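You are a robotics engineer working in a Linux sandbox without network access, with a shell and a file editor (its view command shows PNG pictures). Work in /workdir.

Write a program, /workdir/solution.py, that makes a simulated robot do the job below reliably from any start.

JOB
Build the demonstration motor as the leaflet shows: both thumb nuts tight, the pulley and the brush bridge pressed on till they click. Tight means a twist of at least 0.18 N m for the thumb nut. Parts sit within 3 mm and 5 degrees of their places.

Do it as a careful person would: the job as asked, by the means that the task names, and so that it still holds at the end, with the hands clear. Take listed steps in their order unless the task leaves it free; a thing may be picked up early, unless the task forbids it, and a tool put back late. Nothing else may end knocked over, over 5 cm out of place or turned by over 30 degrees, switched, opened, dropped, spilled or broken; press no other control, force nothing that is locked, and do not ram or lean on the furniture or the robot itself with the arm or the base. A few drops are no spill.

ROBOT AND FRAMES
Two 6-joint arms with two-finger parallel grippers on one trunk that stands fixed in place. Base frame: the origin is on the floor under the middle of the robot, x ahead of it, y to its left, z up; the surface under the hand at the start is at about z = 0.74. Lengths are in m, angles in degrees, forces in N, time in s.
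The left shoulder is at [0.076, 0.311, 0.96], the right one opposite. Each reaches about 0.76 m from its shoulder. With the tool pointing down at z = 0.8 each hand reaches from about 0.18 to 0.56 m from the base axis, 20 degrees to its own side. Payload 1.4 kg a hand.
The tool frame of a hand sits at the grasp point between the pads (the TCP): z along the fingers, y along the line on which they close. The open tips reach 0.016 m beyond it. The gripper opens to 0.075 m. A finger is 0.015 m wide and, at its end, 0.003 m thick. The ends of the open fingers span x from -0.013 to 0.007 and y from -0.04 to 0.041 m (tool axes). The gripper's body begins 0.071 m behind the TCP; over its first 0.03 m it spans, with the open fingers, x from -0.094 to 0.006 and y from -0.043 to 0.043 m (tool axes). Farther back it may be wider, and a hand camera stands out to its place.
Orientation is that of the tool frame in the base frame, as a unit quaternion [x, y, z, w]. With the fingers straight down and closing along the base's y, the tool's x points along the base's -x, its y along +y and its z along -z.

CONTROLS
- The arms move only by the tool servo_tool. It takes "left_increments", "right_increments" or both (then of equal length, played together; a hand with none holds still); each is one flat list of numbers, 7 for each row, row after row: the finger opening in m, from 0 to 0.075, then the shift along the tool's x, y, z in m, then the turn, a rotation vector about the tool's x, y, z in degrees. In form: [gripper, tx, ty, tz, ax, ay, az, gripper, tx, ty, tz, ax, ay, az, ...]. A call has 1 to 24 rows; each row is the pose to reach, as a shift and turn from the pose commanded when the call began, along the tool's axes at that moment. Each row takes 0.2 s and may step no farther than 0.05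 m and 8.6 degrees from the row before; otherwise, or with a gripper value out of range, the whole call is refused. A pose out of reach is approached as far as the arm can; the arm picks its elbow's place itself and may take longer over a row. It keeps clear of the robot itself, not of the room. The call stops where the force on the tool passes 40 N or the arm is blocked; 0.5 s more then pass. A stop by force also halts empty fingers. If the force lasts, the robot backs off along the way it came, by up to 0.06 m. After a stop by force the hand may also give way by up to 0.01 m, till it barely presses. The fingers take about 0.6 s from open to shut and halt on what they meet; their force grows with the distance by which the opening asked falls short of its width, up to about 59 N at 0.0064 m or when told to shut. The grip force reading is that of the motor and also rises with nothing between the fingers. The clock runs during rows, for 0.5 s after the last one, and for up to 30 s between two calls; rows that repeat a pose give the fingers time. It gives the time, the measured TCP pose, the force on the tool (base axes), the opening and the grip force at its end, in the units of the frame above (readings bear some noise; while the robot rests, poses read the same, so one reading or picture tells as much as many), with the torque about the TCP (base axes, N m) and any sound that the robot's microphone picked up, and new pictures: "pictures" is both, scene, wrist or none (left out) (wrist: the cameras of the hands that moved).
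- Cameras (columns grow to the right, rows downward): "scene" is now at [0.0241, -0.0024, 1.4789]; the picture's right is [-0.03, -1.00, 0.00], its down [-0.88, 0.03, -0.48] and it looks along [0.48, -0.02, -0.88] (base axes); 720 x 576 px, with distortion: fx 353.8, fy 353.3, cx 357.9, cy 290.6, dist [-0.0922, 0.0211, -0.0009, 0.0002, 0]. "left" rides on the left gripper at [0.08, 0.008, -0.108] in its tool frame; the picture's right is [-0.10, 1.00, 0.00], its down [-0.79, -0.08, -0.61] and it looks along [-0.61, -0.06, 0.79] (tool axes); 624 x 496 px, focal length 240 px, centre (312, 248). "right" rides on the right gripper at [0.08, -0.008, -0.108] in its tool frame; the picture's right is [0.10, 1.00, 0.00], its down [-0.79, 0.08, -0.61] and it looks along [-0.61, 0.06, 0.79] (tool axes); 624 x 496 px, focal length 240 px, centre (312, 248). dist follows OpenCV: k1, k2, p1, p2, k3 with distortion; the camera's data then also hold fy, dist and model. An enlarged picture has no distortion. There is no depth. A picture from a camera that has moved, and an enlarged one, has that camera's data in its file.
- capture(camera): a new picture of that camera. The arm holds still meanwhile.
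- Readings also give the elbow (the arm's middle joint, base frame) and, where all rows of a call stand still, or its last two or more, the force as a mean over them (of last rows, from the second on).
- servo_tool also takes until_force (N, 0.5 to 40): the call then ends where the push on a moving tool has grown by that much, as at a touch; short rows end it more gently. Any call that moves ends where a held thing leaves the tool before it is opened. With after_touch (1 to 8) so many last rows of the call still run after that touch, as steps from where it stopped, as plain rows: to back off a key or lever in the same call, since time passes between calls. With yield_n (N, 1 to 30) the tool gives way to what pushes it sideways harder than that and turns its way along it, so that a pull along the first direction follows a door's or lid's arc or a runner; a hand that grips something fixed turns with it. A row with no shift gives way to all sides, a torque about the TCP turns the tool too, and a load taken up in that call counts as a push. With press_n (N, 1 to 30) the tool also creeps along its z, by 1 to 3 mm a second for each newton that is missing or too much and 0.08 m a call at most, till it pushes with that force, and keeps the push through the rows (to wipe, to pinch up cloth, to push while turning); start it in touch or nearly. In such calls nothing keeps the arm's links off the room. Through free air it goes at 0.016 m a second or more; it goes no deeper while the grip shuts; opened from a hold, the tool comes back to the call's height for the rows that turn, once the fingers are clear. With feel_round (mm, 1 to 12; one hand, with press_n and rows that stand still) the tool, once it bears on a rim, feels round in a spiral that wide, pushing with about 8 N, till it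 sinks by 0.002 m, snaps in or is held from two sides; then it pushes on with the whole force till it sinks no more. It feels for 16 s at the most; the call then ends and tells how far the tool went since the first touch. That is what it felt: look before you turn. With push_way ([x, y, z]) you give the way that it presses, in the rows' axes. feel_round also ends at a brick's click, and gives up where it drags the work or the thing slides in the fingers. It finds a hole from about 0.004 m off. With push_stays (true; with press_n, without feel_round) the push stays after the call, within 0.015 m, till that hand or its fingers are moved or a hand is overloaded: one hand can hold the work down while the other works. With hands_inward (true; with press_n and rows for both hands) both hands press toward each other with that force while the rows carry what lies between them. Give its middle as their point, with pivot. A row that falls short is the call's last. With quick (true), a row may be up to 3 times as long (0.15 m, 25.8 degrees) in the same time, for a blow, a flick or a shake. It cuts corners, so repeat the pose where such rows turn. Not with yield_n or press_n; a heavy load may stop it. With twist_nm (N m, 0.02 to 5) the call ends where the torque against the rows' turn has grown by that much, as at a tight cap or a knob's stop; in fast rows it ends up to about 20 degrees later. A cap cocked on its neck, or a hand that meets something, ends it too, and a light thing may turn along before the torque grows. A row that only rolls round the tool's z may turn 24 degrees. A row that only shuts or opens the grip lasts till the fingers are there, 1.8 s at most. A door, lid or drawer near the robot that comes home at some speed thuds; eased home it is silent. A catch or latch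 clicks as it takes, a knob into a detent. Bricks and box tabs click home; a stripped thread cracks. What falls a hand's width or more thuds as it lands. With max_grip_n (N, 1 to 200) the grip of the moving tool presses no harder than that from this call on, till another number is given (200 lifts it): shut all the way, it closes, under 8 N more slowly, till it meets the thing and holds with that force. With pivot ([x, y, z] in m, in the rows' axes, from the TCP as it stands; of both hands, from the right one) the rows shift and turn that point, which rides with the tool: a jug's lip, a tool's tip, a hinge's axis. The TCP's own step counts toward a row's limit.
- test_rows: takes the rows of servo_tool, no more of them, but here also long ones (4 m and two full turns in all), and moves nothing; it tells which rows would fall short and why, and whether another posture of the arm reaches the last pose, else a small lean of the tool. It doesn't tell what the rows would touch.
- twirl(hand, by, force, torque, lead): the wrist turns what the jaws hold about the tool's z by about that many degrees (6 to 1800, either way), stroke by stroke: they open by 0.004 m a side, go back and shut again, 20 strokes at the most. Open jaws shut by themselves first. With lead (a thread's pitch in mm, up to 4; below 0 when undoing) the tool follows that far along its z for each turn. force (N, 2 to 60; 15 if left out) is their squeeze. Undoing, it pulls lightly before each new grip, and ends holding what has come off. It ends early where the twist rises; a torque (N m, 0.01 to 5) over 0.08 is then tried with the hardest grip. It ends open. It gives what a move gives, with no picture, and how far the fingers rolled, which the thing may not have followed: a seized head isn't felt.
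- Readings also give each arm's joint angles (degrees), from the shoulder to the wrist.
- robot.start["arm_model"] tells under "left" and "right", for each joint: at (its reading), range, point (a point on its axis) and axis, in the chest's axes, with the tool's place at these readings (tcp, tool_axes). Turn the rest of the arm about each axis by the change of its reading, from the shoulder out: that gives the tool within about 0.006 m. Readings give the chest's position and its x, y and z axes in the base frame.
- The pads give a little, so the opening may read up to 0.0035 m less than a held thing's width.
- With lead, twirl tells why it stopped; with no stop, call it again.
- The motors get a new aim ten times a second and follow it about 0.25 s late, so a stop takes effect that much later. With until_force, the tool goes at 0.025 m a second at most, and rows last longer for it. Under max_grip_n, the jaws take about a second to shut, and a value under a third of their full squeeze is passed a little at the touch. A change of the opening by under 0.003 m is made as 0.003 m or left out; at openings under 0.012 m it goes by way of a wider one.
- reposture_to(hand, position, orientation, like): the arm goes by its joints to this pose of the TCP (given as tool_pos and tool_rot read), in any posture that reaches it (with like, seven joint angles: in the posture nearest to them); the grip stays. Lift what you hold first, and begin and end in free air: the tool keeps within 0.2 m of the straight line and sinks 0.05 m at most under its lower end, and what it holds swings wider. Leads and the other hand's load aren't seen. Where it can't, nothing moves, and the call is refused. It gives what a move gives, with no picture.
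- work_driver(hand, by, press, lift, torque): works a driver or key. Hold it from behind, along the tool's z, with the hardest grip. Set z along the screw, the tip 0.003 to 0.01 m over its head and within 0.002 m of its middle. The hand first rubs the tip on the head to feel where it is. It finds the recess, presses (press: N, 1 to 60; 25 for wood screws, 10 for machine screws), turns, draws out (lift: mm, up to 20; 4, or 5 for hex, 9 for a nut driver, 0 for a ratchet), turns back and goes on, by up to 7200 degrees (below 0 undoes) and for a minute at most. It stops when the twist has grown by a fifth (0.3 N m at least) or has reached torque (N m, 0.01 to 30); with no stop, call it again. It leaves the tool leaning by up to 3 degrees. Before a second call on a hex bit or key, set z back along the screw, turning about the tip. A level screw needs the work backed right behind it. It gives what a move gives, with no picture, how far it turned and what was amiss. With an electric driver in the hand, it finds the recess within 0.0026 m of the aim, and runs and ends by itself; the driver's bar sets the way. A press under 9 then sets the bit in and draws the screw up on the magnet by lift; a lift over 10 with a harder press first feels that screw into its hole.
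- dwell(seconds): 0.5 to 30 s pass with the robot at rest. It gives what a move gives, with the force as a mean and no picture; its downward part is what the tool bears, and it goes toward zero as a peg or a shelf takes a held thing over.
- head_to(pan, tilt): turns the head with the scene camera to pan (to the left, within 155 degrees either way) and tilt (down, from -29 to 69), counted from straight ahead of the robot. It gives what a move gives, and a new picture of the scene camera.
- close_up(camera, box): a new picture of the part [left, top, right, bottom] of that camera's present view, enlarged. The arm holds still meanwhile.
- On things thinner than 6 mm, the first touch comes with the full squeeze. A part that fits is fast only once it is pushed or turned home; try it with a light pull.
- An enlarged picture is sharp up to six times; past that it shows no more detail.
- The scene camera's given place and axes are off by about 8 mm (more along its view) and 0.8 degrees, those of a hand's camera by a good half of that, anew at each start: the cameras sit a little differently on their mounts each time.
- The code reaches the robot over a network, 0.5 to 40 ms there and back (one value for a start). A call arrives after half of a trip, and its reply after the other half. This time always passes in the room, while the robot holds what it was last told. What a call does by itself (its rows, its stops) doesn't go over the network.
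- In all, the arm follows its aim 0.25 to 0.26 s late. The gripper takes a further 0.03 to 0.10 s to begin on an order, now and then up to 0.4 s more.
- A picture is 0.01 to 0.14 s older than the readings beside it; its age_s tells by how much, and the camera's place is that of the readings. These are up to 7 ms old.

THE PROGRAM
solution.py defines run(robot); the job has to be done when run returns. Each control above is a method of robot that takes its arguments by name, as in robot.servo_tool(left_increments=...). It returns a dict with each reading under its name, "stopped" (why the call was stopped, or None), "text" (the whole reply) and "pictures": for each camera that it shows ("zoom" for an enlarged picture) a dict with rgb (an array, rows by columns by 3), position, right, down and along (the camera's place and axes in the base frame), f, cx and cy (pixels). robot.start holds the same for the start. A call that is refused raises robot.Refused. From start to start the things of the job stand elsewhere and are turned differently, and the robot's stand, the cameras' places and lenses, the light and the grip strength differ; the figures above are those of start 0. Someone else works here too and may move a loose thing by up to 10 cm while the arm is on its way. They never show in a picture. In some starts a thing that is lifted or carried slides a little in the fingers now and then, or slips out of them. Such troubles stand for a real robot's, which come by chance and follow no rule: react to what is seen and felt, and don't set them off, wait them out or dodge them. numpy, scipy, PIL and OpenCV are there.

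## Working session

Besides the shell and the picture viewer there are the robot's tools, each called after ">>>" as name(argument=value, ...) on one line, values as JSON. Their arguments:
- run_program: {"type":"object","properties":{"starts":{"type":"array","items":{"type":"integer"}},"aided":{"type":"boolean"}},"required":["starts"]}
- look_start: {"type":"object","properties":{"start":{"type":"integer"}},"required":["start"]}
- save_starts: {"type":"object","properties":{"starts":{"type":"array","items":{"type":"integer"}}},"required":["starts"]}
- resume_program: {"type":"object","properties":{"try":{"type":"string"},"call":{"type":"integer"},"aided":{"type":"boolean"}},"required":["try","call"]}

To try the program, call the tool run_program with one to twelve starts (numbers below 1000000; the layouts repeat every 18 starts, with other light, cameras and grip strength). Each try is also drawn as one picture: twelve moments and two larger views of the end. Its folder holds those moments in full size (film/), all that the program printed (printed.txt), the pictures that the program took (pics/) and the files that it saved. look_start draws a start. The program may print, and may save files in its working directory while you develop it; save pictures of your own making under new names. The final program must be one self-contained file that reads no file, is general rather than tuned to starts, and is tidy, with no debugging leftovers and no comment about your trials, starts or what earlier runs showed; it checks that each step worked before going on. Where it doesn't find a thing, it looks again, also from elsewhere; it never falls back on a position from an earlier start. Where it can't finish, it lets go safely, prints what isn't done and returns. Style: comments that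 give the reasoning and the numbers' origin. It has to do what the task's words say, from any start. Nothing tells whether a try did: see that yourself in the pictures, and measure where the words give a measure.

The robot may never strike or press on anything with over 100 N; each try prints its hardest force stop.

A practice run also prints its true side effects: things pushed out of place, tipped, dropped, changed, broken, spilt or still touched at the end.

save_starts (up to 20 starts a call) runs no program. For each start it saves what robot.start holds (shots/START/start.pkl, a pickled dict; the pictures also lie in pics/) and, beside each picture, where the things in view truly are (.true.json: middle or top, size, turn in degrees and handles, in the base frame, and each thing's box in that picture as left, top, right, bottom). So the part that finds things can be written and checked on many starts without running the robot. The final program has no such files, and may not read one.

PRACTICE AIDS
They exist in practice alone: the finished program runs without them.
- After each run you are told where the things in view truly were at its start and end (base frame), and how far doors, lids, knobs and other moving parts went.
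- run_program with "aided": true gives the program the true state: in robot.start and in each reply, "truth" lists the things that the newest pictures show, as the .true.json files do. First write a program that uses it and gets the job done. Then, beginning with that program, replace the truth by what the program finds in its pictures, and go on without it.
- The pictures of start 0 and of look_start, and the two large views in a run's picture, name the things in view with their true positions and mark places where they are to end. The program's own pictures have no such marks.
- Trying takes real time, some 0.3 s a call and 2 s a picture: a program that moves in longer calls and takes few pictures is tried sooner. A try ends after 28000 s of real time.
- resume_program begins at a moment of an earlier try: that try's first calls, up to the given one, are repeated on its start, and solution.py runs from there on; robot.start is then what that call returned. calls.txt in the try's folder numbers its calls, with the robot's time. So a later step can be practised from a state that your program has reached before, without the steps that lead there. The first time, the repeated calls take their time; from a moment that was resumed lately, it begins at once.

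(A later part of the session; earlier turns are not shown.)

```bash
cd /workdir; cat src/f_arm.py
```

```text
# ---------------------------------------------------------------- the arms
# The numbers below were measured by comparing the readings with what the hand cameras saw.

GIVE = np.array([0, 0.089, 0.056, 0.5, 0.55, 0])        # degrees that each joint bends per N m
BAND = np.array([0.2, 0.62, 0.35, 0.3, 0.33, 0.27])     # degrees by which friction holds it back
BIAS = np.array([0, 0.05, -0.35, 0.05, 0, 0])           # degrees by which its aim must lead in any case
STIFF = np.array([80, 80, 80, 10, 10, 10])              # N m that each motor pulls per radian off its aim
# What differs from start to start: six joint offsets (degrees), the shift of the scene camera's
# frame against the arm's (mm), and the hand camera's shift (mm) and turn (degrees) on its mount.
ERRORS = np.r_[0.5, -0.9, 0, 0, 0, 0, [0] * 9]
ERROR_SPREAD = np.r_[1.3, 0.7, 0.9, 3, 2.5, 3, 10, 10, 4, [3.5] * 3, [0.5] * 3]
MOUNT = {hand: pose((0.0797, 0.0078 * k, -0.1086)) @ rot('z', 90 + 5.6 * k) @ rot('x', -37.75) for hand, k in SIDE.items()}
OPEN = 0.075
PADS = np.array([0, 0, 0.008])                          # the middle of the fingertips' pads


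class Trouble(Exception):
    """A step didn't go as planned."""


def joint_axes(frames):
    """A point on each joint's axis, and its direction."""
    shoulder, elbow, pitch, wrist, _ = frames
    return (np.array([apply(shoulder, (-SHOULDER_R, 0, 0))] + [T[:3, 3] for T in (shoulder, elbow, pitch, wrist, wrist)]),
            np.array([UP, shoulder[:3, 1], elbow[:3, 1], pitch[:3, 1], -wrist[:3, 0], -wrist[:3, 2]]))


def jacobian(hand, q, point=(0, 0, 0)):
    """How a point of the tool shifts (m) and turns (radians) for a radian of each joint."""
    frames = links(hand, q)
    places, axes = joint_axes(frames)
    return np.vstack([np.cross(axes, apply(frames[-1], point) - places).T, axes.T])


def sag(hand, q):
    """How far the joints bend under the arm's own weight, taken as five point masses (kg)."""
    shoulder, elbow, pitch, wrist, tcp = frames = links(hand, q)
    masses = np.array([apply(shoulder, (0, 0, 0.13)), apply(elbow, (0.13, 0, 0.05)), apply(pitch, (0, 0, -0.05)),
                       wrist[:3, 3], apply(tcp, (-0.03, 0, -0.1))])
    places, axes = joint_axes(frames)
    borne = 9.81 * np.triu(np.tile([1.2, 1.0, 0.4, 0.3, 0.8], (6, 1)), -1)
    lever = borne @ masses - borne.sum(1, keepdims=True) * places
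    return GIVE * (lever[:, 0] * axes[:, 1] - lever[:, 1] * axes[:, 0])


def small_pose(x):
    return pose(x[:3] * MM, turn(np.radians(x[3:])))


def eased(n):
    t = np.arange(1, n + 1) / n
    return 0.3 * t + 0.7 * t * t * (3 - 2 * t)


class Arm:
    """One arm. Its poses are true ones, in the frame of the scene camera; its joint angles are
    those that the motors read."""

    def __init__(self, robot, hand):
        self.robot, self.hand, self.errors = robot, hand, ERRORS.copy()
        self.opening, self.load, self.grasp = OPEN, None, None      # grasp: the load's pose in the tool
        self.hold, self.white, self.walls = None, None, []
        self.bias, self.clicked, self.unsure = BIAS, False, False
        self.take(robot.start)
        self.command, self.strained = self.q.copy(), np.zeros(6)

    def take(self, reply):
        self.reply = reply
        read = pose(reply[self.hand + '_tool_pos'], Rotation.from_quat(reply[self.hand + '_tool_rot']).as_matrix())
        q, finer = joints_read(self.hand, reply), ik(self.hand, read)
        self.q = finer if np.abs(finer - q).max() < 0.5 else q
        self.width = reply[self.hand + '_grip_width']
        self.force = np.array(reply.get(self.hand + '_mean force', reply[self.hand + '_ft_force']))
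        self.torque = np.array(reply[self.hand + '_torque'])
        heard = ' '.join(line for line in reply.get('text', '').splitlines() if line.startswith('heard'))
        self.clicked = (self.clicked or 'snap' in heard or 'click' in heard) and 'pop' not in heard

    def lose_load(self):
        self.load.T, self.load.held, self.load = None, False, None

    # ---- where the hand truly is

    def pose_at(self, q, errors=None, bent=None):
        errors = self.errors if errors is None else errors
        T = fk(self.hand, q + errors[:6] + (sag(self.hand, q) if bent is None else bent))
        return shifted(T, self.offset(errors))

    def offset(self, errors):
        """The joint offsets move the TCP least near this working posture."""
        key = errors[:9].tobytes()
        if getattr(self, 'offset_of', None) != key:
            q = ik(self.hand, pose((0.38, 0.3 * SIDE[self.hand], 0.8)) @ DOWN)
            self.offset_of = key
            self.shift = (fk(self.hand, q) - fk(self.hand, q + errors[:6] + sag(self.hand, q)))[:3, 3] + errors[6:9] * MM
        return self.shift

    def joints_for(self, T):
        q = ik(self.hand, shifted(T, -self.offset(self.errors))) - self.errors[:6]
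        return q - sag(self.hand, q)

    def leeway(self, T, q):
        """The degrees left to the joints' limits. Every 1.25 mm that the arm keeps from the robot's
        stand and the walls, beyond the first 12, count as one."""
        return np.minimum(slack(q), 800 * (berth(self.hand, T, q, self.walls) - 0.012))

    def spare(self, T):
        """The leeway at this pose, or at each of many."""
        return self.leeway(T, ik(self.hand, shifted(T, -self.offset(self.errors))) - self.errors[:6])

    def reaches(self, T, spare=2.0):
        return self.spare(T) > spare

    @property
    def T(self):
        return self.pose_at(self.q)

    @property
    def mount(self):
        return MOUNT[self.hand] @ small_pose(self.errors[9:])

    def shape(self, opening=None, camera=True):
        return make_hand(round((self.width if opening is None else opening) / MM) / 2, camera)

    def calibrate(self, sightings, fingers):
        """Fits the errors to sightings, each (joints, a thing's pose in the camera's frame, its
        pose on the table), and to the fit of the fingers in the camera's frame."""
        bends = [sag(self.hand, q) for q, _, _ in sightings]

        def misses(x):
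            mount, out = MOUNT[self.hand] @ small_pose(x[9:]), [(x - ERRORS) / ERROR_SPREAD]
            for (q, seen, true), bent in zip(sightings, bends):
                T = self.pose_at(q, x, bent) @ mount @ seen
                out += [(T[:3, 3] - true[:3, 3]) / 0.0008, np.degrees(rotvec(T @ inv(true))) / 0.3]
            if fingers is not None:
                T = mount @ fingers
                out += [T[:3, 3] / 0.0003, np.degrees(rotvec(T)) / 0.5]
            return np.concatenate(out)
        self.errors = least_squares(misses, self.errors, loss='soft_l1', f_scale=2, x_scale=ERROR_SPREAD).x
        return misses(self.errors)[len(ERRORS):]

    # ---- pictures

    def look(self, P=None, half=0.05, white=None):
        """A picture of the hand's camera: all of it, or enlarged to half (m) round a point."""
        camera = self.T @ self.mount
        if P is not None:
            X = apply(inv(camera), P)
            u, w = (312, 248) + 240 * X[:2] / max(X[2], 0.03), max(42, 240 * half / max(X[2], 0.03))
            if w < 220:
                u = np.clip(u, (1.26 * w, w), (624 - 1.26 * w, 496 - w))
                box = [int(v) for v in (u[0] - 1.26 * w, u[1] - w, u[0] + 1.26 * w, u[1] + w)]
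                return View(self.robot.close_up(camera=self.hand, box=box)['pictures']['zoom'], camera, white)
        return View(self.robot.capture(camera=self.hand)['pictures'][self.hand], camera, white)

    # ---- moving

    def strain(self, q, push=(0, 0, 0), bear=1.0):
        """How far the command must lead for the hand to bear that share of its load's weight and
        to push with a force (N) and perhaps a torque (N m) at the pads, in the base's axes."""
        torques = np.r_[push, 0, 0, 0][:6] @ jacobian(self.hand, q, PADS)
        if self.load:
            torques += 9.81 * self.load.kind.mass * bear * jacobian(self.hand, q, apply(self.grasp, self.load.kind.middle))[2]
        return np.degrees(torques / STIFF)

    def commands(self, path, push, bear):
        """The command for each joint vector of a path: it leads by what friction takes away."""
        at, way, out = self.q, np.zeros(6), []
        aim = np.clip(self.command - self.strained, at + self.bias - BAND, at + self.bias + BAND)
        fading = self.strained - self.strain(at, push, bear)
        for i, q in enumerate(path):
            moves = np.abs(q - at) > 0.06
            way = np.where(moves, np.sign(q - at), way)
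            aim, at = np.where(moves, q + self.bias + way * BAND, aim), np.where(moves, q, at)
            self.strained = self.strain(q, push, bear) + fading * max(0.0, 1 - (i + 1) / min(3, len(path)))
            out.append(aim + self.strained)
        return out, way

    def send(self, commands, **how):
        """Plays joint commands as rows, split where a step would be longer than a row may be.
        Returns why the arm was stopped, if it was."""
        steps, last, longer = [], self.command, 3 if how.get('quick') else 1
        for q in np.clip(commands, Q_LOW + (0, 0, FOREARM_BEND + 2, 0, 0, 0), Q_HIGH):
            d, a = gap(fk(self.hand, last), fk(self.hand, q))
            n = 1 + int(max(d / 0.044, a / 7.6) / longer)
            steps += [last + (q - last) * (i + 1) / n for i in range(n)]
            last = q
        for i in range(0, len(steps), 24):
            back, rows = inv(fk(self.hand, self.command)), []
            for q in steps[i:i + 24]:
                D = back @ fk(self.hand, q)
                rows += [self.opening, *D[:3, 3], *np.degrees(rotvec(D))]
            self.take(self.robot.servo_tool(**{self.hand + '_increments': [float(v) for v in rows]}, **how))
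            self.command, stopped = steps[i:i + 24][-1], self.reply['stopped']
            if stopped:
                log('STOPPED', self.hand, stopped)
                self.command, self.strained, self.unsure = self.q.copy(), np.zeros(6), True
                if self.load and 'left the tool' in stopped:
                    self.lose_load()
                return stopped

    def restate(self):
        """Rows count from the robot's aim, which it changes unasked when it is stopped or keeps
        clear of itself. In free air, a change of posture to where the arm is sets that aim anew."""
        T, q0 = fk(self.hand, self.command), self.q
        try:
            self.take(self.robot.reposture_to(hand=self.hand, position=T[:3, 3].tolist(), like=self.reply[self.hand + '_joint angles'],
                                              orientation=Rotation.from_matrix(T[:3, :3]).as_quat().tolist()))
            self.unsure = False
        except self.robot.Refused as e:
            log('RESTATE REFUSED', self.hand, e)
            self.unsure = True
        if np.abs(self.q - q0).max() > 0.7: log('RESTATE', self.hand, (self.q - q0).round(1), (self.q - self.command).round(1), self.reply['stopped'])
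        if self.load and 'left the tool' in (self.reply['stopped'] or ''):
            self.lose_load()
            raise Trouble('the load slipped out of the %s hand' % self.hand)

    def follow(self, path, learn=False, push=(0, 0, 0), bear=1.0):
        """Runs along joint vectors. learn: the way ends in free air, so what it falls short by
        tells how far the commands must lead on a way that goes on like it."""
        if np.min(slack(np.array(path))) < min(-4, slack(self.q) - 2):
            raise Trouble('the way leaves the %s arm\'s reach' % self.hand)
        commands, way = self.commands(path, push, bear)
        stopped = self.send(commands + commands[-1:])
        if stopped:
            raise Trouble('the %s arm was stopped: %s' % (self.hand, stopped))
        if learn:
            self.bias = np.clip(self.bias + 0.5 * np.abs(way) * np.clip(path[-1] - self.q, -0.5, 0.5), BIAS - 0.8, BIAS + 0.8)

    def swing(self, q0, q1):
        A, B = fk(self.hand, q0), fk(self.hand, q1)
        n = 1 + int(max(gap(A, B)[0] / 0.028, np.abs(q1 - q0).max() / 5))
        return [q0 + (q1 - q0) * t for t in eased(n)]

    def move(self, T, speed=0.06, **how):
        """Goes straight to a pose, at about this speed (m/s)."""
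        start = self.T
        d, a = gap(start, T)
        self.follow([self.joints_for(blend(start, T, t)) for t in eased(max(2, 1 + int(max(d, a * 0.003) / (0.2 * speed))))], **how)

    def approach(self, T, out, *distances):
        """Comes toward a pose against the direction out, by steps. Each joint then keeps its way
        and its friction, so that the last step lands within about half a millimetre."""
        for d in distances:
            self.move(shifted(T, d * out), learn=True)

    def steer(self, T, point, out, least=0.0):
        """How far (m) a point of the tool lies beside its line through T along out, and the change
        of the joints that brings it there, by at least so much, and turns the tool right about that
        line. It falls mostly to the wrist, whose friction is the smallest."""
        u, v, _ = level(out)
        S, now = np.array([np.r_[u, 0, 0, 0], np.r_[v, 0, 0, 0], np.r_[0, 0, 0, out]]), self.T
        J = S @ jacobian(self.hand, self.q, point)
        miss = S @ np.r_[apply(T, point) - apply(now, point), rotvec(T @ inv(now))]
        beside = math.hypot(*miss[:2])
        miss[:2] *= max(1.0, least / (beside + 1e-6))
        return beside, np.degrees((J / STIFF).T @ np.linalg.solve(J / STIFF @ J.T, miss))

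    def wiggle(self, change, point, out, force, torque, easing):
        """Changes its command, and meanwhile eases its push by so much (N), lets a sideways force (N)
        circle once at a point of the tool and a torque (N m) swing about the direction out."""
        J, centre = jacobian(self.hand, self.q, point), self.command + change
        u, v, _ = level(out)
        wrenches = [np.r_[force * (math.cos(a) * u + math.sin(a) * v) + easing * math.sin(a / 3) * out, torque * math.sin(1.5 * a) * out]
                    for a in np.arange(1, 12) * np.pi / 4]
        if self.send([centre + np.degrees(w @ J / STIFF) for w in wrenches] + [centre]):
            raise Trouble('the %s arm was stopped' % self.hand)

    def grip(self, opening, force=200):
        self.opening = opening
        self.send([self.command], max_grip_n=force)
        return self.width
```

```bash
cd /workdir; cat src/i_job.py
```

```text
# ---------------------------------------------------------------- taking parts up and setting them down

class Seat:
    """A part's place on the base (mm). It comes in against the direction out: entry is how far
    from its place it first meets the base, and clear how far it is free of everything."""

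    def __init__(self, name, kind, place, entry, clear, R=np.eye(4), out=UP):
        self.name, self.kind, self.T = name, kind, pose(np.array(place) * MM) @ R
        self.entry, self.clear, self.out = entry * MM, clear * MM, np.array(out, float)


ALONG = rot('y', 90)
ENDS = (('commutator', -POST_X), ('pulley', POST_X))
BAR_TOP = POST_TOP + 12
# In the leaflet's order.
SEATS = ([Seat('post at the %s end' % end, POST, (x, 0, 0), STUD_TOP, 96) for end, x in ENDS]
         + [Seat('armature', ARMATURE, (0, 0, AXIS_Z), 6.6, 48, ALONG)]
         + [Seat('bar at the %s end' % end, BAR, (x, 0, POST_TOP), STUD_TOP - POST_TOP, 44) for end, x in ENDS]
         + [Seat('thumb nut at the %s end' % end, NUT, (x, ROD_Y, BAR_TOP), STUD_TOP - BAR_TOP, 34) for end, x in ENDS]
         + [Seat('pulley', PULLEY, (86.2, 0, AXIS_Z), 13.3, 38, ALONG, (1, 0, 0)),
            Seat('red magnet', RED, (POCKET_X, -POCKET_Y, 0), POCKET_TOP, 92),
            Seat('blue magnet', BLUE, (POCKET_X, POCKET_Y, 0), POCKET_TOP, 92),
            Seat('brush bridge', BRIDGE, (PIN_X, 0, 0), PIN_TOP, 98)])
# How a part may rest on the table between two grips: first as it is wanted, then on the way there.
RESTS = {POST: (np.eye(4), ALONG), BAR: (np.eye(4), ALONG), NUT: (np.eye(4), ALONG), PULLEY: (ALONG, np.eye(4)), ARMATURE: (ALONG,),
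         RED: (np.eye(4), rot('x', 90)), BLUE: (np.eye(4), rot('x', 90)), BRIDGE: (np.eye(4), ALONG)}


class Handler(Cell):
    """Takes parts up, sees how they lie in the hand and sets them down."""

    def __init__(self, robot):
        super().__init__(robot)
        self.reserved = []                              # poses that the base is still to pass through

    # ---- planning

    def spots(self, arms, part, count):
        """Level places, on the table or a board, with room round them and in these arms' easy reach."""
        world, radius = self.world, min(part.kind.radius, 0.055)
        P = np.array([(x, y, TABLE) for x in np.arange(0.2, 0.54, 0.02) for y in np.arange(-0.6, 0.6, 0.02)])
        P = P[world.on_table(P, radius + 0.015)]
        rim = np.c_[circle(min(radius, 0.045) + 0.008, 12), np.zeros(12)]
        under = np.array([world.ground(P + d) for d in rim])
        P[:, 2] = under[0]
        P = P[(np.ptp(under, axis=0) == 0) & (under[0] < PLATE)]
        room = np.full(len(P), 0.2)
        for shape, T in world.bodies([part]) + [(BASE.shape, T) for T in self.reserved]:
            room = np.minimum(room, -depth_in(shape, apply(inv(T), P + 0.01 * UP)) - radius)
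        reach = np.max([np.hypot(P[:, 0] - 0.06, P[:, 1] - 0.3 * SIDE[arm.hand]) for arm in arms], axis=0)
        merit = np.minimum(room, 0.06) - 8 * (reach - 0.37) ** 2 - 0.03 * np.linalg.norm(P - part.middle, axis=1)
        chosen = []
        for i in np.argsort(-merit):
            if room[i] > 0.012 and reach[i] < 0.55 and len(chosen) < count and all(np.linalg.norm(P[i] - c) > 0.07 for c in chosen):
                chosen.append(P[i])
        return chosen

    def rests(self, part, spots):
        """Poses in which a part can rest at these spots, each with the rank of its attitude. The way
        that it lies now ranks last: it may have to be brought nearer before it can be turned over."""
        kind, found, attitudes = part.kind, [], list(RESTS[part.kind])
        up = np.rint(0.7 * squared(kind, part.T)[2, :3])            # the axis that points up, if one does
        if up @ up == 1 and kind is not ARMATURE and all((R @ turns(kind))[:, 2, :3].dot(up).max() < 0.9 for R in attitudes):
            attitudes.append(pose(R=level(up)))
        for P, (rank, R) in itertools.product(spots, enumerate(attitudes)):
            upright = abs(R[2, 2]) > 0.9
            for yaw in range(0, 1 if upright and kind.round else 180 if upright else 360, 30):
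                T = rot('z', yaw) @ R @ pose(-kind.middle)
                T = shifted(T, P - UP * apply(T, kind.shape.P)[:, 2].min())
                if kind is not ARMATURE or self.world.room((kind.shape, shifted(T, 0.008 * UP)), [part], 0.01) > 0.007:
                    found.append((T, rank))
        return found

    def seat_site(self, arm, part, seat):
        base = self.world.base.T
        site = Site(self, arm, part, base @ seat.T, base[:3, :3] @ seat.out * seat.clear, 1.5 if part.kind is PULLEY else 6)
        if part.kind is NUT:                            # only a hand that stands in line with the stud can turn it
            site.bounds += np.array([[np.inf if hold.lean else stroke_cost(arm, base @ seat.T)] for hold in site.holds])
            site.costs = site.bounds.min(1)
        return site

    def nearer_arm(self, part):
        return self.arms[int(part.middle[1] < 0)]

    def plan(self, part, seat=None, regrips=True):
        """The cheapest chain of moves that brings a part to its seat or, with none, out of the way."""
        near, both, best = [self.nearer_arm(part)], self.arms, None
        # The search widens by stages: straight there, by way of other grips, and with a change of hands.
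        stages = [(both, []), (near, [(near, 2)]), (both, [(both[:1], 3), (both[1:], 3), (both, 3)])]
        for arms, places in stages[0 if seat else 1:3 if regrips else 1]:
            rests = self.rests(part, [P for reaching, count in places for P in self.spots(reaching, part, count)])
            sites = [[Site(self, a, part, T) for T in [part.T] + [T for T, _ in rests]] + ([self.seat_site(a, part, seat)] if seat else [])
                     for a in arms]
            ends = [np.inf] * (len(rests) + 1) + [0] if seat else [np.inf] + [2.5 * rank for _, rank in rests]
            best = cheapest_chain(sites, ends, best[0] - 0.3 if best else 20) or best
            if best and best[0] < (3.3 if not rests else 9):
                break
        return best

    # ---- doing

    def sight(self, arm, part):
        """Fits a part in the hand camera's picture. Returns its pose, or None, and how much lower the
        table seems to this arm: at full stretch the hand is up to a centimetre higher than reckoned."""
        kind, world = part.kind, self.world
        picture, hand = arm.look(part.middle, kind.radius + 0.025).picture, arm.shape(camera=False)
        found, drop = Fit(None, -1), 0.0
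        for wide, higher in itertools.product((False, True), (0.002, 0.009)):
            if found.support < (0.87 if higher < 0.005 and not lies_flat(kind, part.T if found.T is None else found.T) else GOOD_FIT):
                view = View(picture, shifted(arm.T, higher * UP) @ arm.mount, arm.white)
                world.extra = [(hand, shifted(arm.T, higher * UP))]
                if part.on_base is not None:
                    new = fit(kind.shape, part.T, [view], world.bodies([part]), 0.008 if wide else 0.004)
                else:
                    new = world.near(part, view, part.middle, 0.015) if wide else world.refine(part, part.T, view)
                if new.support > found.support:
                    found, drop, best = new, higher, view
        world.extra = []
        note('sight', best, [(kind.shape, found.T)], kind.name, '%.2f' % found.support, drop, six(found.T @ inv(aligned(kind, part.T, found.T)))[3:], ((apply(found.T, kind.middle) - part.middle) / MM).round(1))
        if found.support < FAIR_FIT:
            return None, drop
        sunk = 0.0 if part.on_base is not None else np.clip(world.rested(kind, found.T, found.T[:3, 3] + 9 * UP)[2, 3] - found.T[2, 3], -0.005, 0.008)
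        return shifted(found.T, sunk * UP), drop + sunk

    def pick(self, arm, part, grip):
        """Grips a part and lifts it. Returns False if a close look calls for a new plan."""
        kind, hold, world, self.trying = part.kind, grip.hold, self.world, grip.T
        self.park(*(other for other in self.arms if other is not arm))
        if abs(arm.opening - grip.opening) > 0.002:
            arm.grip(grip.opening)
        self.travel(arm, shifted(grip.T, 0.05 * way_out(grip.T)))
        T, drop = self.sight(arm, part)
        if T is None:
            part.T = part.on_base = None
            raise Trouble('the %s is not where it was' % kind.name)
        like = grip.T @ inv(hold.G)
        world.put(part, T)
        moved, T = apart(kind, T, like), part.T
        options = squared(kind, T) @ turns(kind) if kind.round and abs(T[2, 2]) < 0.9 else [aligned(kind, T, like)]
        G = min((S @ hold.G for S in options), key=lambda S: gap(S, grip.T)[1])
        upended = kind.flips and T[:3, 2] @ like[:3, 2] < 0
        if upended or gap(G, grip.T)[1] > 12 or moved > 0.018 or not arm.reaches(G, -2) or \
                moved > 0.01 and not Site(self, arm, part, T, holds=[hold]).rate(hold, G):
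            log('REPLAN', kind.name, round(moved / MM, 1), round(gap(G, grip.T)[1], 1), upended)
            return False
        tips = apply(G, arm.shape().corners)
        lift = max(0.0, (world.ground(tips, plate=False) + 0.0015 - tips[:, 2]).max())
        G, aim = shifted(G, -drop * UP), shifted(G, (lift - drop) * UP)
        arm.approach(aim, way_out(G), 0.028, 0.018, 0.009, 0)
        if 0.002 < gap(arm.T, aim)[0] and (arm.T - aim)[2, 3] > 0.0015:
            arm.move(shifted(aim, -0.0005 * UP))
        if gap(arm.T, aim)[0] > 0.005:
            raise Trouble('the fingers met something beside the %s' % kind.name)
        width = arm.grip(0.0)
        log('pick', arm.hand, kind.name, 'lean', hold.lean, 'w %.1f/%.1f' % (width / MM, hold.width / MM), six(inv(G) @ arm.T), 'drop %.1f' % (drop / MM), arm.force)
        part.on_base = None
        if abs(width - hold.width) > 0.004:
            part.T = None
            raise Trouble('the fingers missed the %s' % kind.name)
        # Closing centres the part and squares it to the pads.
        closed = inv(arm.T) @ G
        middle = apply(closed, PADS)
        arm.grasp = pose(middle * (1, 0, 1), level(closed[:3, 1], (0, 1, 0))) @ pose(-middle) @ closed @ inv(hold.G)
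        arm.load, arm.hold, arm.bias, part.held = part, hold, BIAS, True
        self.lift(arm, self.way_off(part), grip.opening)
        self.inspect(arm, 0.003)
        return True

    def lift(self, arm, way, opening=None):
        """Draws the load away by a shift. On the base it first aims only 30 mm ahead, which pulls with
        15 N at most: too little to raise the base by a part that has jammed."""
        part, start = arm.load, arm.T
        if self.world.ground(part.middle[None]) == PLATE:
            arm.move(shifted(start, 0.03 * unit(way)), 0.04)
            if gap(arm.T, start)[0] < 0.01:
                self.release(arm, opening or min(OPEN, arm.width + 0.012))
                part.on_base = inv(self.world.base.T) @ part.T
                raise Trouble('the %s is stuck' % part.kind.name)
        arm.move(shifted(start, way))

    def way_off(self, part):
        """The shift that lifts a part, or takes it off the rods, the pins or the shaft that it hangs on."""
        base = self.world.base.T
        for seat in SEATS:
            off = apply(inv(base), part.middle) - apply(seat.T, seat.kind.middle)
            along = off @ seat.out
            if seat.kind is part.kind and np.linalg.norm(off - along * seat.out) < 0.006 and -0.005 < along < seat.entry + 0.003:
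                return base[:3, :3] @ seat.out * (seat.clear - along)
        return 0.05 * UP

    def inspect(self, arm, spread=0.001, strict=True):
        """Measures how the load lies in the fingers: within about spread (m) of how it was taken to
        lie, unless the picture clearly says that it has slid or pivoted. strict: it has to be found."""
        kind = arm.load.kind
        if arm.width < arm.hold.width - 0.006:
            arm.lose_load()
            raise Trouble('the %s slipped out of the fingers' % kind.name)
        picture = arm.look(apply(arm.T @ arm.grasp, kind.middle), kind.radius + 0.012).picture
        view = View(picture, arm.mount, arm.white)
        others = [(arm.shape(camera=False), np.eye(4))] + [(shape, inv(arm.T) @ T) for shape, T in self.world.bodies()]

        def tried(guess, reach, spread):
            return fit(kind.shape, guess, [view], others, reach, (guess, (spread, 0.0005, spread, 1.5, 2000 * spread, 1.5)))
        found = tried(arm.grasp, 0.003, spread)
        enough = found.support + 0.08
        for slid, pivoted in itertools.product((0, 0.005, 0.01), (0, 10, -10, 22, -22)):
            if found.support < 0.76:
                new = tried(pose(PADS - slid * arm.T[2, :3] * (1, 0, 1)) @ rot('y', pivoted) @ pose(-PADS) @ arm.grasp, 0.005, 0.003)
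                found = new if new.support > max(enough, found.support) else found
        note('held', view, [(kind.shape, found.T)] + others, kind.name, '%.2f' % found.support, found.count, six(pose(apply(found.T, kind.middle) - apply(arm.grasp, kind.middle), (found.T @ inv(arm.grasp))[:3, :3])))
        if found.support > 0.5:
            arm.grasp = found.T
        elif strict and found.count > 0.1 * len(kind.shape.P):
            raise Trouble('the %s doesn\'t lie in the fingers as it should' % kind.name)

    def release(self, arm, opening):
        """Opens the fingers on a part that rests, and draws them off it."""
        part = arm.load
        arm.follow([arm.q], bear=0)
        part.T, part.held, arm.load, arm.bias = arm.T @ arm.grasp, False, None, BIAS
        part.top = part.T[:3, 2]
        arm.grip(opening)
        self.rise(arm)

    def rise(self, arm, height=0.045):
        start = arm.T
        for shift in (height * way_out(start), 0.5 * height * way_out(start), -height * start[:3, 2]):
            if arm.reaches(shifted(start, shift), min(-2, arm.spare(start) - 1)):
                arm.move(shifted(start, shift))
                if gap(arm.T, start)[0] < 0.5 * np.linalg.norm(shift):
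                    raise Trouble('the %s hand doesn\'t come free' % arm.hand)
                return

    def touch_down(self, arm, G, steps):
        """Goes down on the line through a pose, 5 mm a step, till something holds the hand back, also against 4 N."""
        stalled = 0
        for _ in range(steps):
            height = (arm.T - G)[2, 3]
            arm.move(shifted(G, (height - 0.005) * UP), push=-2 * stalled * UP, bear=0.7)
            stalled = stalled + 1 if height - (arm.T - G)[2, 3] < 0.0025 else 0
            if stalled == 2:
                break

    def set_down(self, arm, grip):
        part, T, self.trying = arm.load, grip.T @ inv(grip.hold.G), grip.T
        self.travel(arm, shifted(T, 0.03 * UP) @ inv(arm.grasp))
        self.inspect(arm, strict=False)
        G = T @ inv(arm.grasp)
        arm.approach(G, UP, 0.016, 0.006)
        self.touch_down(arm, G, 9)
        log('down', six(pose(-T[:3, 3]) @ arm.T @ arm.grasp @ inv(T) @ pose(T[:3, 3])), arm.force)
        self.release(arm, grip.opening)
        part.T = T

    def shift(self, move):
        """Carries a part from one rest to another."""
        here, take, _, leave = move
        if self.pick(here.arm, here.part, take):
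            self.set_down(here.arm, leave)

    def put_aside(self, part):
        for _ in range(4):
            before, plan = part.middle, self.plan(part)
            if plan:
                log('ASIDE', part.kind.name, '%.1f' % plan[0], len(plan[1]))
                self.shift(plan[1][0])
            elif not self.nudge(part):
                raise Trouble('the %s is in the way and can\'t be gripped' % part.kind.name)
            if part.T is None or np.linalg.norm(part.middle - before) > 0.02:
                return

    def nudges(self, part):
        """Ways to draw a part along under the shut fingertips, best first: each an arm, its pose on
        the part and a shift. Best is a free way to a place where the part can be gripped."""
        kind, world, options = part.kind, self.world, []
        inner = apply(part.T, kind.shape.filling[depth_in(kind.shape, kind.shape.filling) > 0.002])
        column = min(inner, key=lambda P: np.linalg.norm((P - part.middle)[:2])) + np.outer(np.arange(0, 0.08, 0.0005), UP)
        top = column[depth_in(kind.shape, apply(inv(part.T), column)) > 0][-1]
        tools = np.array([pose(top) @ rot('z', yaw) @ DOWN @ rot('y', tilt) @ pose((0, 0, -0.016))
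                          for yaw in range(0, 360, 15) for tilt in range(-60, 46, 15)])

        def room(shift):
            return world.room((kind.shape, shifted(part.T, shift + 0.003 * UP)), [part], 0.002)
        for way in np.vstack([np.c_[circle(length, 12), np.zeros(12)] for length in (0.03, 0.07)]):
            end = shifted(part.T, way)
            if not world.on_table(part.middle + way, 0.03) or min(room(t * way) for t in (0.2, 0.4, 0.6, 0.8, 1)) < min(0, room(0 * way) - 0.0005):
                continue
            for arm in self.arms:
                spare = np.min([arm.spare(shifted(tools, d)) for d in (0.04 * UP, 0 * way, way)], axis=0)
                costs = awkward(spare) + 1.5 * (1 + tools[:, 2, 2])
                free = (i for i in np.argsort(costs)[:60] if spare[i] > 1 and
                        all(world.room((arm.shape(0.0), shifted(tools[i], t * way)), [part], 0.004) > 0.002 for t in (0, 0.5, 1)))
                for i in itertools.islice(free, 1):
                    grip = Site(self, arm, part, world.rested(kind, end, end[:3, 3] + 9 * UP)).cheapest()
                    reach = np.hypot(*(part.middle + way - (0.06, 0.3 * SIDE[arm.hand], 0))[:2])
                    options.append((costs[i] + (grip.cost if grip else 8) + 10 * abs(reach - 0.37), arm, tools[i], way))
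        return [option[1:] for option in sorted(options, key=lambda option: option[0])]

    def nudge(self, part):
        """Moves a part that no grip can take: the pads' rubber, pressed on it with 5 N, holds it
        better than the table does. Returns whether there was a way to try."""
        for arm, G, way in self.nudges(part)[:1]:
            log('NUDGE', part.kind.name, arm.hand, six(G), way)
            self.park(*(other for other in self.arms if other is not arm))
            arm.grip(0.03)
            self.travel(arm, shifted(G, 0.04 * UP))
            T, drop = self.sight(arm, part)
            if T is not None:
                G = shifted(G, apply(T, part.kind.middle) - part.middle - drop * UP)
                arm.grip(0.004)
                arm.approach(G, UP, 0.02, 0.008, 0.002)
                arm.move(shifted(G, -0.003 * UP), push=-5 * UP)
                log('  on it', six(inv(G) @ arm.T), arm.force)
                arm.move(shifted(G, way - 0.003 * UP), 0.04, push=3 * unit(way) - 5 * UP)
                log('  drawn', six(inv(shifted(G, way)) @ arm.T), arm.force)
                arm.follow([arm.q])
                self.rise(arm)
            part.T = part.on_base = None
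            self.look_again()
            return True
        return False

    def put_back(self, arm):
        """Sets the load down in any way that it can rest, as it now lies in the fingers. If their
        tips reach below it, they touch first and it sinks the last millimetres by itself."""
        part = arm.load
        part.T, held = arm.T @ arm.grasp, [Hold(inv(arm.grasp), arm.hold.width, 0, 0)]
        rests = self.rests(part, self.spots([arm], part, 4))
        for above in (0, 0.003, 0.008):
            grips = [Site(self, arm, part, shifted(T, above * UP), 0.03 * UP, holds=held).grip(0) for T, _ in rests]
            if any(grips):
                return self.set_down(arm, min(filter(None, grips), key=lambda grip: grip.cost))
        raise Trouble('there is no place to set the %s down' % part.kind.name)
```

```bash
cd /workdir; cat src/l_build.py
```

```text
# ---------------------------------------------------------------- building the motor

TIGHT = 0.32        # N m as read: the 0.18 that is asked, and 0.14 that the joints' friction may add to the reading


class Builder(Mover):
    def fit_part(self, seat):
        """One step of the leaflet; after a trouble it goes on from where the part has got to."""
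        part = next((part for part in self.world.parts if part.seat is seat), None) or self.mount(seat)
        if seat.kind is NUT and not part.fastened:
            self.tighten(part)
        if seat.kind is PULLEY and not part.fastened:
            self.squeeze(part)
        if seat.kind is BRIDGE and not part.fastened:
            self.unseat(part, seat.T)
        self.confirm(part)

    def mount(self, seat):
        """Takes a part to its seat, by way of other grips if need be."""
        world = self.world
        for _ in range(9):
            parts = [part for part in world.parts if part.kind is seat.kind and not part.seat]
            if all(part.T is None for part in parts):
                self.sweep(parts[0])
            parts = [part for part in parts if part.on_base is not None] or [part for part in parts if part.T is not None]
            if seat.kind is NUT and parts[0].on_base is not None:
                arm = self.unscrew(parts[0], seat)
                self.insert(arm, seat, Grip(arm.hold, arm.T, Wrench.WIDE, 0))
                return parts[0]
            plans = [plan for plan in (self.plan(part, seat, False) for part in parts) if plan and plan[0] < 3.3]
            for part in sorted(parts, key=lambda part: -part.T[2, 2]):
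                plans = plans or [plan for plan in [self.plan(part, seat)] if plan]
            part = min(plans, key=lambda plan: plan[0])[1][0][0].part if plans else parts[0]
            if not plans:
                self.make_way(part, seat)
                continue
            if self.leaning_on(part):
                self.put_aside(self.leaning_on(part))
                continue
            cost, moves = min(plans, key=lambda plan: plan[0])
            log('PLAN', seat.name, '%.1f' % cost, [(a.arm.hand[0], g.hold.lean, round(g.hold.width / MM), round(g.cost, 1), round(h.cost, 1)) for a, g, b, h in moves])
            here, take, _, leave = moves[0]
            if len(moves) > 1:
                self.shift(moves[0])
            elif self.pick(here.arm, part, take):
                self.insert(here.arm, seat, leave)
                return part
        raise Trouble('the %s can\'t be brought to its place' % seat.kind.name)

    def loose(self, but):
        return [part for part in self.world.parts if part is not but and part.T is not None and part.on_base is None]

    def leaning_on(self, part):
        for other in self.loose(part) if lies_flat(part.kind, part.T, 10) else ():
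            if other.kind is not ARMATURE and not lies_flat(other.kind, other.T, 10) and clearance(part.body, other.body) < 0.002:
                return other

    def make_way(self, part, seat):
        """No grip brings a part to its seat: moves a loose part that hinders, the base or the part itself."""
        place = seat.kind.shape, self.world.base.T @ seat.T
        others = sorted(self.loose(part), key=lambda other: min(clearance(part.body, other.body, 0.2), 0.6 * clearance(place, other.body, 0.3)))
        for other in others[:4]:
            T, other.T = other.T, None
            plan, other.T = self.plan(part, seat), T
            if plan:
                return self.put_aside(other)
        if not any(self.seat_site(arm, part, seat).cheapest() for arm in self.arms):
            self.fetch_base()
        elif self.nudge(part):
            return
        elif others and clearance(part.body, others[0].body, 0.06) < 0.05:
            return self.put_aside(others[0])
        raise Trouble('no grip brings the %s to its place' % seat.kind.name)

    def insert(self, arm, seat, grip):
        part, base, self.trying = arm.load, self.world.base.T, grip.T
        place = inv(base) @ grip.T @ inv(grip.hold.G)
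        if part.kind is NUT:                            # it goes on with the wrist turned back for the first stroke
            wrench = Wrench(arm, seat, base, inv(arm.grasp))
            if len(wrench.yaws) < 3:
                raise Trouble('the nut lies badly in the fingers')
            place = seat.T @ rot('z', wrench.yaws[0])
        job = Insertion(self, arm, seat, place)
        self.travel(arm, job.at(seat.clear))
        for _ in range(4):
            job.line_up()
            if self.start_nut(job, wrench) if part.kind is NUT else self.press_on(job) if part.kind in (PULLEY, BRIDGE) else job.lower():
                part.seat, part.on_base, part.fastened = seat, seat.T, arm.clicked and part.kind in (PULLEY, BRIDGE)
                self.release(arm, Wrench.WIDE if part.kind is NUT else grip.opening)
                part.fastened &= arm.clicked
                return self.world.move_base(self.world.base.T)
            log('BACK OFF')
            job.back_off()
        raise Trouble('the %s won\'t go in' % seat.name)

    def press_on(self, job):
        job.arm.clicked = False
        if not job.feed(job.seat.entry - 0.005):
            return False
        mark(self, 'press_' + job.seat.kind.name)
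        job.feed(0.002, 3)
        if job.beside() > 0.0045 and not job.arm.clicked:
            return False
        job.press(18 if job.seat.kind is PULLEY else 22)
        return True

    def squeeze(self, part):
        """Presses the pulley home between the fingers, one on its face and one behind its post, which
        can't slide the base. If even that gives no click, it has to go on the other way round."""
        base, wide = self.world.base.T, 0.056
        places = [pose((0.0805, y, z)) @ rot('z', yaw) @ DOWN @ rot('y', tilt) @ pose((0, 0, -0.016))
                  for y, z in ((-0.013, 0.046), (-0.006, 0.058)) for yaw in (90, 270) for tilt in range(-45, 46, 15)]
        options = [(min(arm.spare(base @ G), arm.spare(shifted(base @ G, 0.04 * UP))), arm, G) for arm in self.arms for G in places]
        options = [(min(spare, 15) + 3000 * self.room(arm, base @ G, wide, far=0.004), arm, G) for spare, arm, G in options if spare > 3]
        if options:
            _, arm, G = max(options, key=lambda option: option[0])
            self.park(*(other for other in self.arms if other is not arm))
            arm.grip(wide)
            self.travel(arm, shifted(base @ G, 0.04 * UP))
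            G, arm.clicked = self.base_seen(arm, part.middle) @ G, False
            arm.approach(G, UP, 0.025, 0.015, 0.007, 0)
            if gap(arm.T, G)[0] > 0.005:
                raise Trouble('the fingers met something beside the pulley')
            for force in (25, 45):
                if not arm.clicked:
                    arm.grip(0.0, force)
                    log('  squeeze', force, arm.width, arm.clicked, six(inv(G) @ arm.T))
            part.fastened = arm.clicked
            arm.grip(wide)
            self.rise(arm)
        if not part.fastened:
            self.unseat(part, part.seat.T @ twins(PULLEY)[2])

    def start_nut(self, job, wrench):
        """Sets the nut on its stud and gives it a first turn; a light pull tells if the thread has caught."""
        arm = job.arm
        if not job.feed(job.seat.entry - 0.001, 7, job.seat.entry + 0.0005) or job.beside() > 0.004:
            return False
        arm.move(job.at(job.left() - 0.003), 0.03)
        log('  on stud', job.state(), arm.force)
        wrench.base, wrench.tool = job.base, pose(job.left() * UP) @ inv(arm.grasp)
        wrench.turn(wrench.yaws[1:], 3.0, twist_nm=0.15)
        if wrench.holds(0.006):
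            return True
        wrench.tool = pose(0.015 * UP) @ wrench.tool
        arm.move(wrench.at(wrench.yaw()))
        wrench.turn(wrench.yaws[::-1])
        return False

    def wrench_on(self, part, seat):
        """Brings a hand's open fingers down round a nut on its stud."""
        wrench = max((Wrench(arm, seat, self.world.base.T) for arm in self.arms), key=lambda w: len(w.yaws) + 4 * (w.arm is self.nearest(part)))
        if len(wrench.yaws) < 3:
            raise Trouble('no hand can turn the %s' % seat.name)
        arm, start = wrench.arm, wrench.yaws[0]
        self.park(*(other for other in self.arms if other is not arm))
        if arm.opening != Wrench.WIDE:
            arm.grip(Wrench.WIDE)
        self.travel(arm, shifted(wrench.at(start), 0.035 * UP))
        wrench.base, found = self.examine(arm, part, seat)
        if found.support < 0.45:
            self.unseat(part, None)
        arm.approach(wrench.at(start), UP, 0.02, 0.008, 0)
        return wrench

    def tighten(self, part):
        wrench = self.wrench_on(part, part.seat)
        mark(self, 'nut_%d' % SEATS.index(part.seat))
        for _ in range(2 + int(150 / np.ptp(wrench.yaws))):
            if not part.fastened:
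                wrench.run_down()
                part.fastened = wrench.draw_tight(TIGHT)
                wrench.go_back()
        self.rise(wrench.arm)
        if not part.fastened:
            raise Trouble('the %s doesn\'t get tight' % part.seat.name)

    def unscrew(self, part, seat):
        """Takes a nut that has jammed on its stud off again, to start it anew. Returns the arm that holds it."""
        wrench = self.wrench_on(part, seat)
        wrench.undo()
        arm = wrench.arm
        arm.grasp = inv(wrench.tool) @ pose((seat.entry - 0.001) * UP)
        arm.load, arm.hold, part.held, part.on_base = part, Hold(inv(arm.grasp), arm.width, 0, 0), True, None
        self.lift(arm, 0.025 * UP)
        self.inspect(arm, 0.003)
        return arm

    def nearest(self, part):
        return min(self.arms, key=lambda arm: np.linalg.norm(arm.T[:3, 3] - part.middle))

    def examine(self, arm, part, seat, *also):
        """The base's pose and the fit of a part in or near its seat, as this arm's camera sees them."""
        kind, world = part.kind, self.world
        base = self.base_seen(arm, part.middle)
        view = arm.look(part.middle, kind.radius + 0.015, arm.white)
        others = [(shape, base @ inv(world.base.T) @ T) for shape, T in world.bodies([part])] + [(arm.shape(camera=False), arm.T)]
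        found = Fit(None, -1)
        for i, place in enumerate([*also] + [shifted(seat.T, seat.out * out) for out in (0, 0.004, 0.009)]):
            if found.support < 0.8 or i <= len(also):
                guess = base @ place
                new = fit(kind.shape, guess, [view], others, 0.003, (guess, (0.002, 0.002, 0.002, 3, 3, 20 if kind.round else 3)))
                new = world.judge(kind, new, view, others)
                found = new if new.support > found.support + 0.04 else found
        note('seated', view, [(kind.shape, found.T)] + others, kind.name, '%.2f' % found.support, found.count, (apply(inv(base) @ found.T, kind.middle) - apply(seat.T, kind.middle)).round(4) / MM, six(inv(base) @ found.T @ inv(seat.T))[3:])
        return base, found

    def vantages(self, part):
        """Arms and poses from which to look at a part on the base, each from another side."""
        P, others, chosen = apply(part.T, part.kind.shape.filling), self.world.bodies([part]), []
        for distance in (0.19, 0.23, 0.27):
            options = [(arm, self.viewpoint(arm, part.middle, distance, yaw, tilt)) for arm in self.arms for tilt in (10, -15) for yaw in range(0, 360, 30)]
            options = [(arm, T) for arm, T in options if arm.reaches(T, 5) and self.room(arm, T) > 0.02]
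            for arm, T in sorted(options, key=lambda o: hidden((o[1] @ o[0].mount)[:3, 3], P, others).mean() + 0.3 * gap(o[0].T, o[1])[0]):
                if len(chosen) < 2 and all(gap(T, S)[1] > 50 for S in chosen):
                    chosen.append(T)
                    yield arm, T

    def confirm(self, part):
        """Measures how a part sits, and looks from other sides before it believes bad news. The
        limits keep within the job's 3 mm and 5 degrees; the bars need the armature quite home."""
        kind, seat, arm, bad, enough = part.kind, part.seat, self.nearest(part), [], 0.55
        proud, tilted = (0.001, 1.5) if kind is ARMATURE else (0.0022, 4)
        views = [(arm, None)] * int(np.linalg.norm(arm.T[:3, 3] - part.middle) < 0.13)
        for arm, T in itertools.chain(views, self.vantages(part)):
            if T is not None:
                self.park(*(other for other in self.arms if other is not arm))
                self.travel(arm, T)
            base, found = self.examine(arm, part, seat, *bad)
            if found.support > enough:
                sits = aligned(kind, inv(base) @ found.T, seat.T)
                off = apply(sits, kind.middle) - apply(seat.T, kind.middle)
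                if off @ seat.out < proud and np.linalg.norm(off) < 0.0035 and gap(sits, seat.T)[1] < tilted:
                    return
                if not part.fastened:                   # a poorer fit doesn't overrule this one
                    enough = max(enough, found.support - 0.07)
                if not part.fastened or found.support > GOOD_FIT:
                    bad = [sits]
        if bad or not part.fastened:                    # only a good fit overrules a click or a tight twist
            self.unseat(part, bad[0] if bad else None)

    def unseat(self, part, on_base):
        part.seat, part.on_base, part.T, part.fastened = None, on_base, None, False
        self.world.move_base(self.world.base.T)
        part.top = UP if on_base is None else part.T[:3, 2]
        raise Trouble('the %s doesn\'t sit in its place' % part.kind.name)

    # ---- the whole job

    def prepare(self):
        self.first_look()
        for arm in self.arms:
            self.calibrate(arm, 4)
            self.park(arm)

    def let_go(self):
        """Sets down whatever is held, and draws the empty hands up."""
        for arm in self.arms:
            if arm.load and arm.width < arm.hold.width - 0.006:
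                arm.lose_load()
            if arm.load:
                arm.load.T = arm.T @ arm.grasp
                if self.room(arm, arm.T) < 0.015:
                    self.lift(arm, self.way_off(arm.load))
                self.put_back(arm)
            elif arm.T[2, 3] < 0.9:
                arm.follow([arm.q])
                if arm.opening == 0:
                    arm.grip(min(OPEN, arm.width + 0.012))
                self.rise(arm, 0.06)

    def persist(self, step, *args):
        """Does a step; after a trouble it frees the hands, looks afresh and tries again."""
        for attempt in range(7):
            try:
                if attempt:
                    self.let_go()
                    if step != self.prepare:
                        self.look_again()
                        mark(self, 't%d' % self.robot.n)
                return step(*args)
            except (Trouble, ValueError, self.robot.Refused) as trouble:
                last = trouble
                if not isinstance(trouble, Trouble): log('ERROR', traceback.format_exc())
                if self.trying is not None:
                    self.shunned.append(self.trying)
                self.trying = None
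                print('Trying again:', trouble)
                log('TROUBLE', trouble)
        raise Trouble(last)

    def build(self, to_do):
        """Works through the leaflet's steps, and strikes each off the list once it has been seen done."""
        self.persist(self.prepare)
        mark(self, 'cal')
        self.persist(self.fetch_base)
        mark(self, 'base')
        # The magnets alone stand loose, so they are checked once more at the end.
        for seat in SEATS + [seat for seat in SEATS if seat.kind in (RED, BLUE)]:
            self.shunned = []
            to_do.add(seat)
            self.persist(self.fit_part, seat)
            to_do.remove(seat)
            mark(self, str(SEATS.index(seat)))

    def withdraw(self):
        """Frees the hands and draws them clear. A load for which no place is found is lowered where it
        is, till something bears it."""
        for last_resort in (False, False, True, True):
            try:
                for arm in self.arms:
                    if arm.load and last_resort:
                        self.touch_down(arm, arm.T, 60)
                        self.release(arm, min(OPEN, arm.width + 0.012))
                self.let_go()
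                return self.park()
            except (Trouble, ValueError, self.robot.Refused) as trouble:
                print('While drawing the hands clear:', trouble)


def run(robot):
    builder, to_do = Builder(robot), set(SEATS)
    try:
        builder.build(to_do)
    except Trouble as trouble:
        print('Giving up:', trouble)
        log('GAVE UP', trouble)
    builder.withdraw()
    if to_do:
        print('Not done:', ', '.join(seat.name for seat in SEATS if seat in to_do))
    else:
        print('The motor is built.')
        log('DONE')
```

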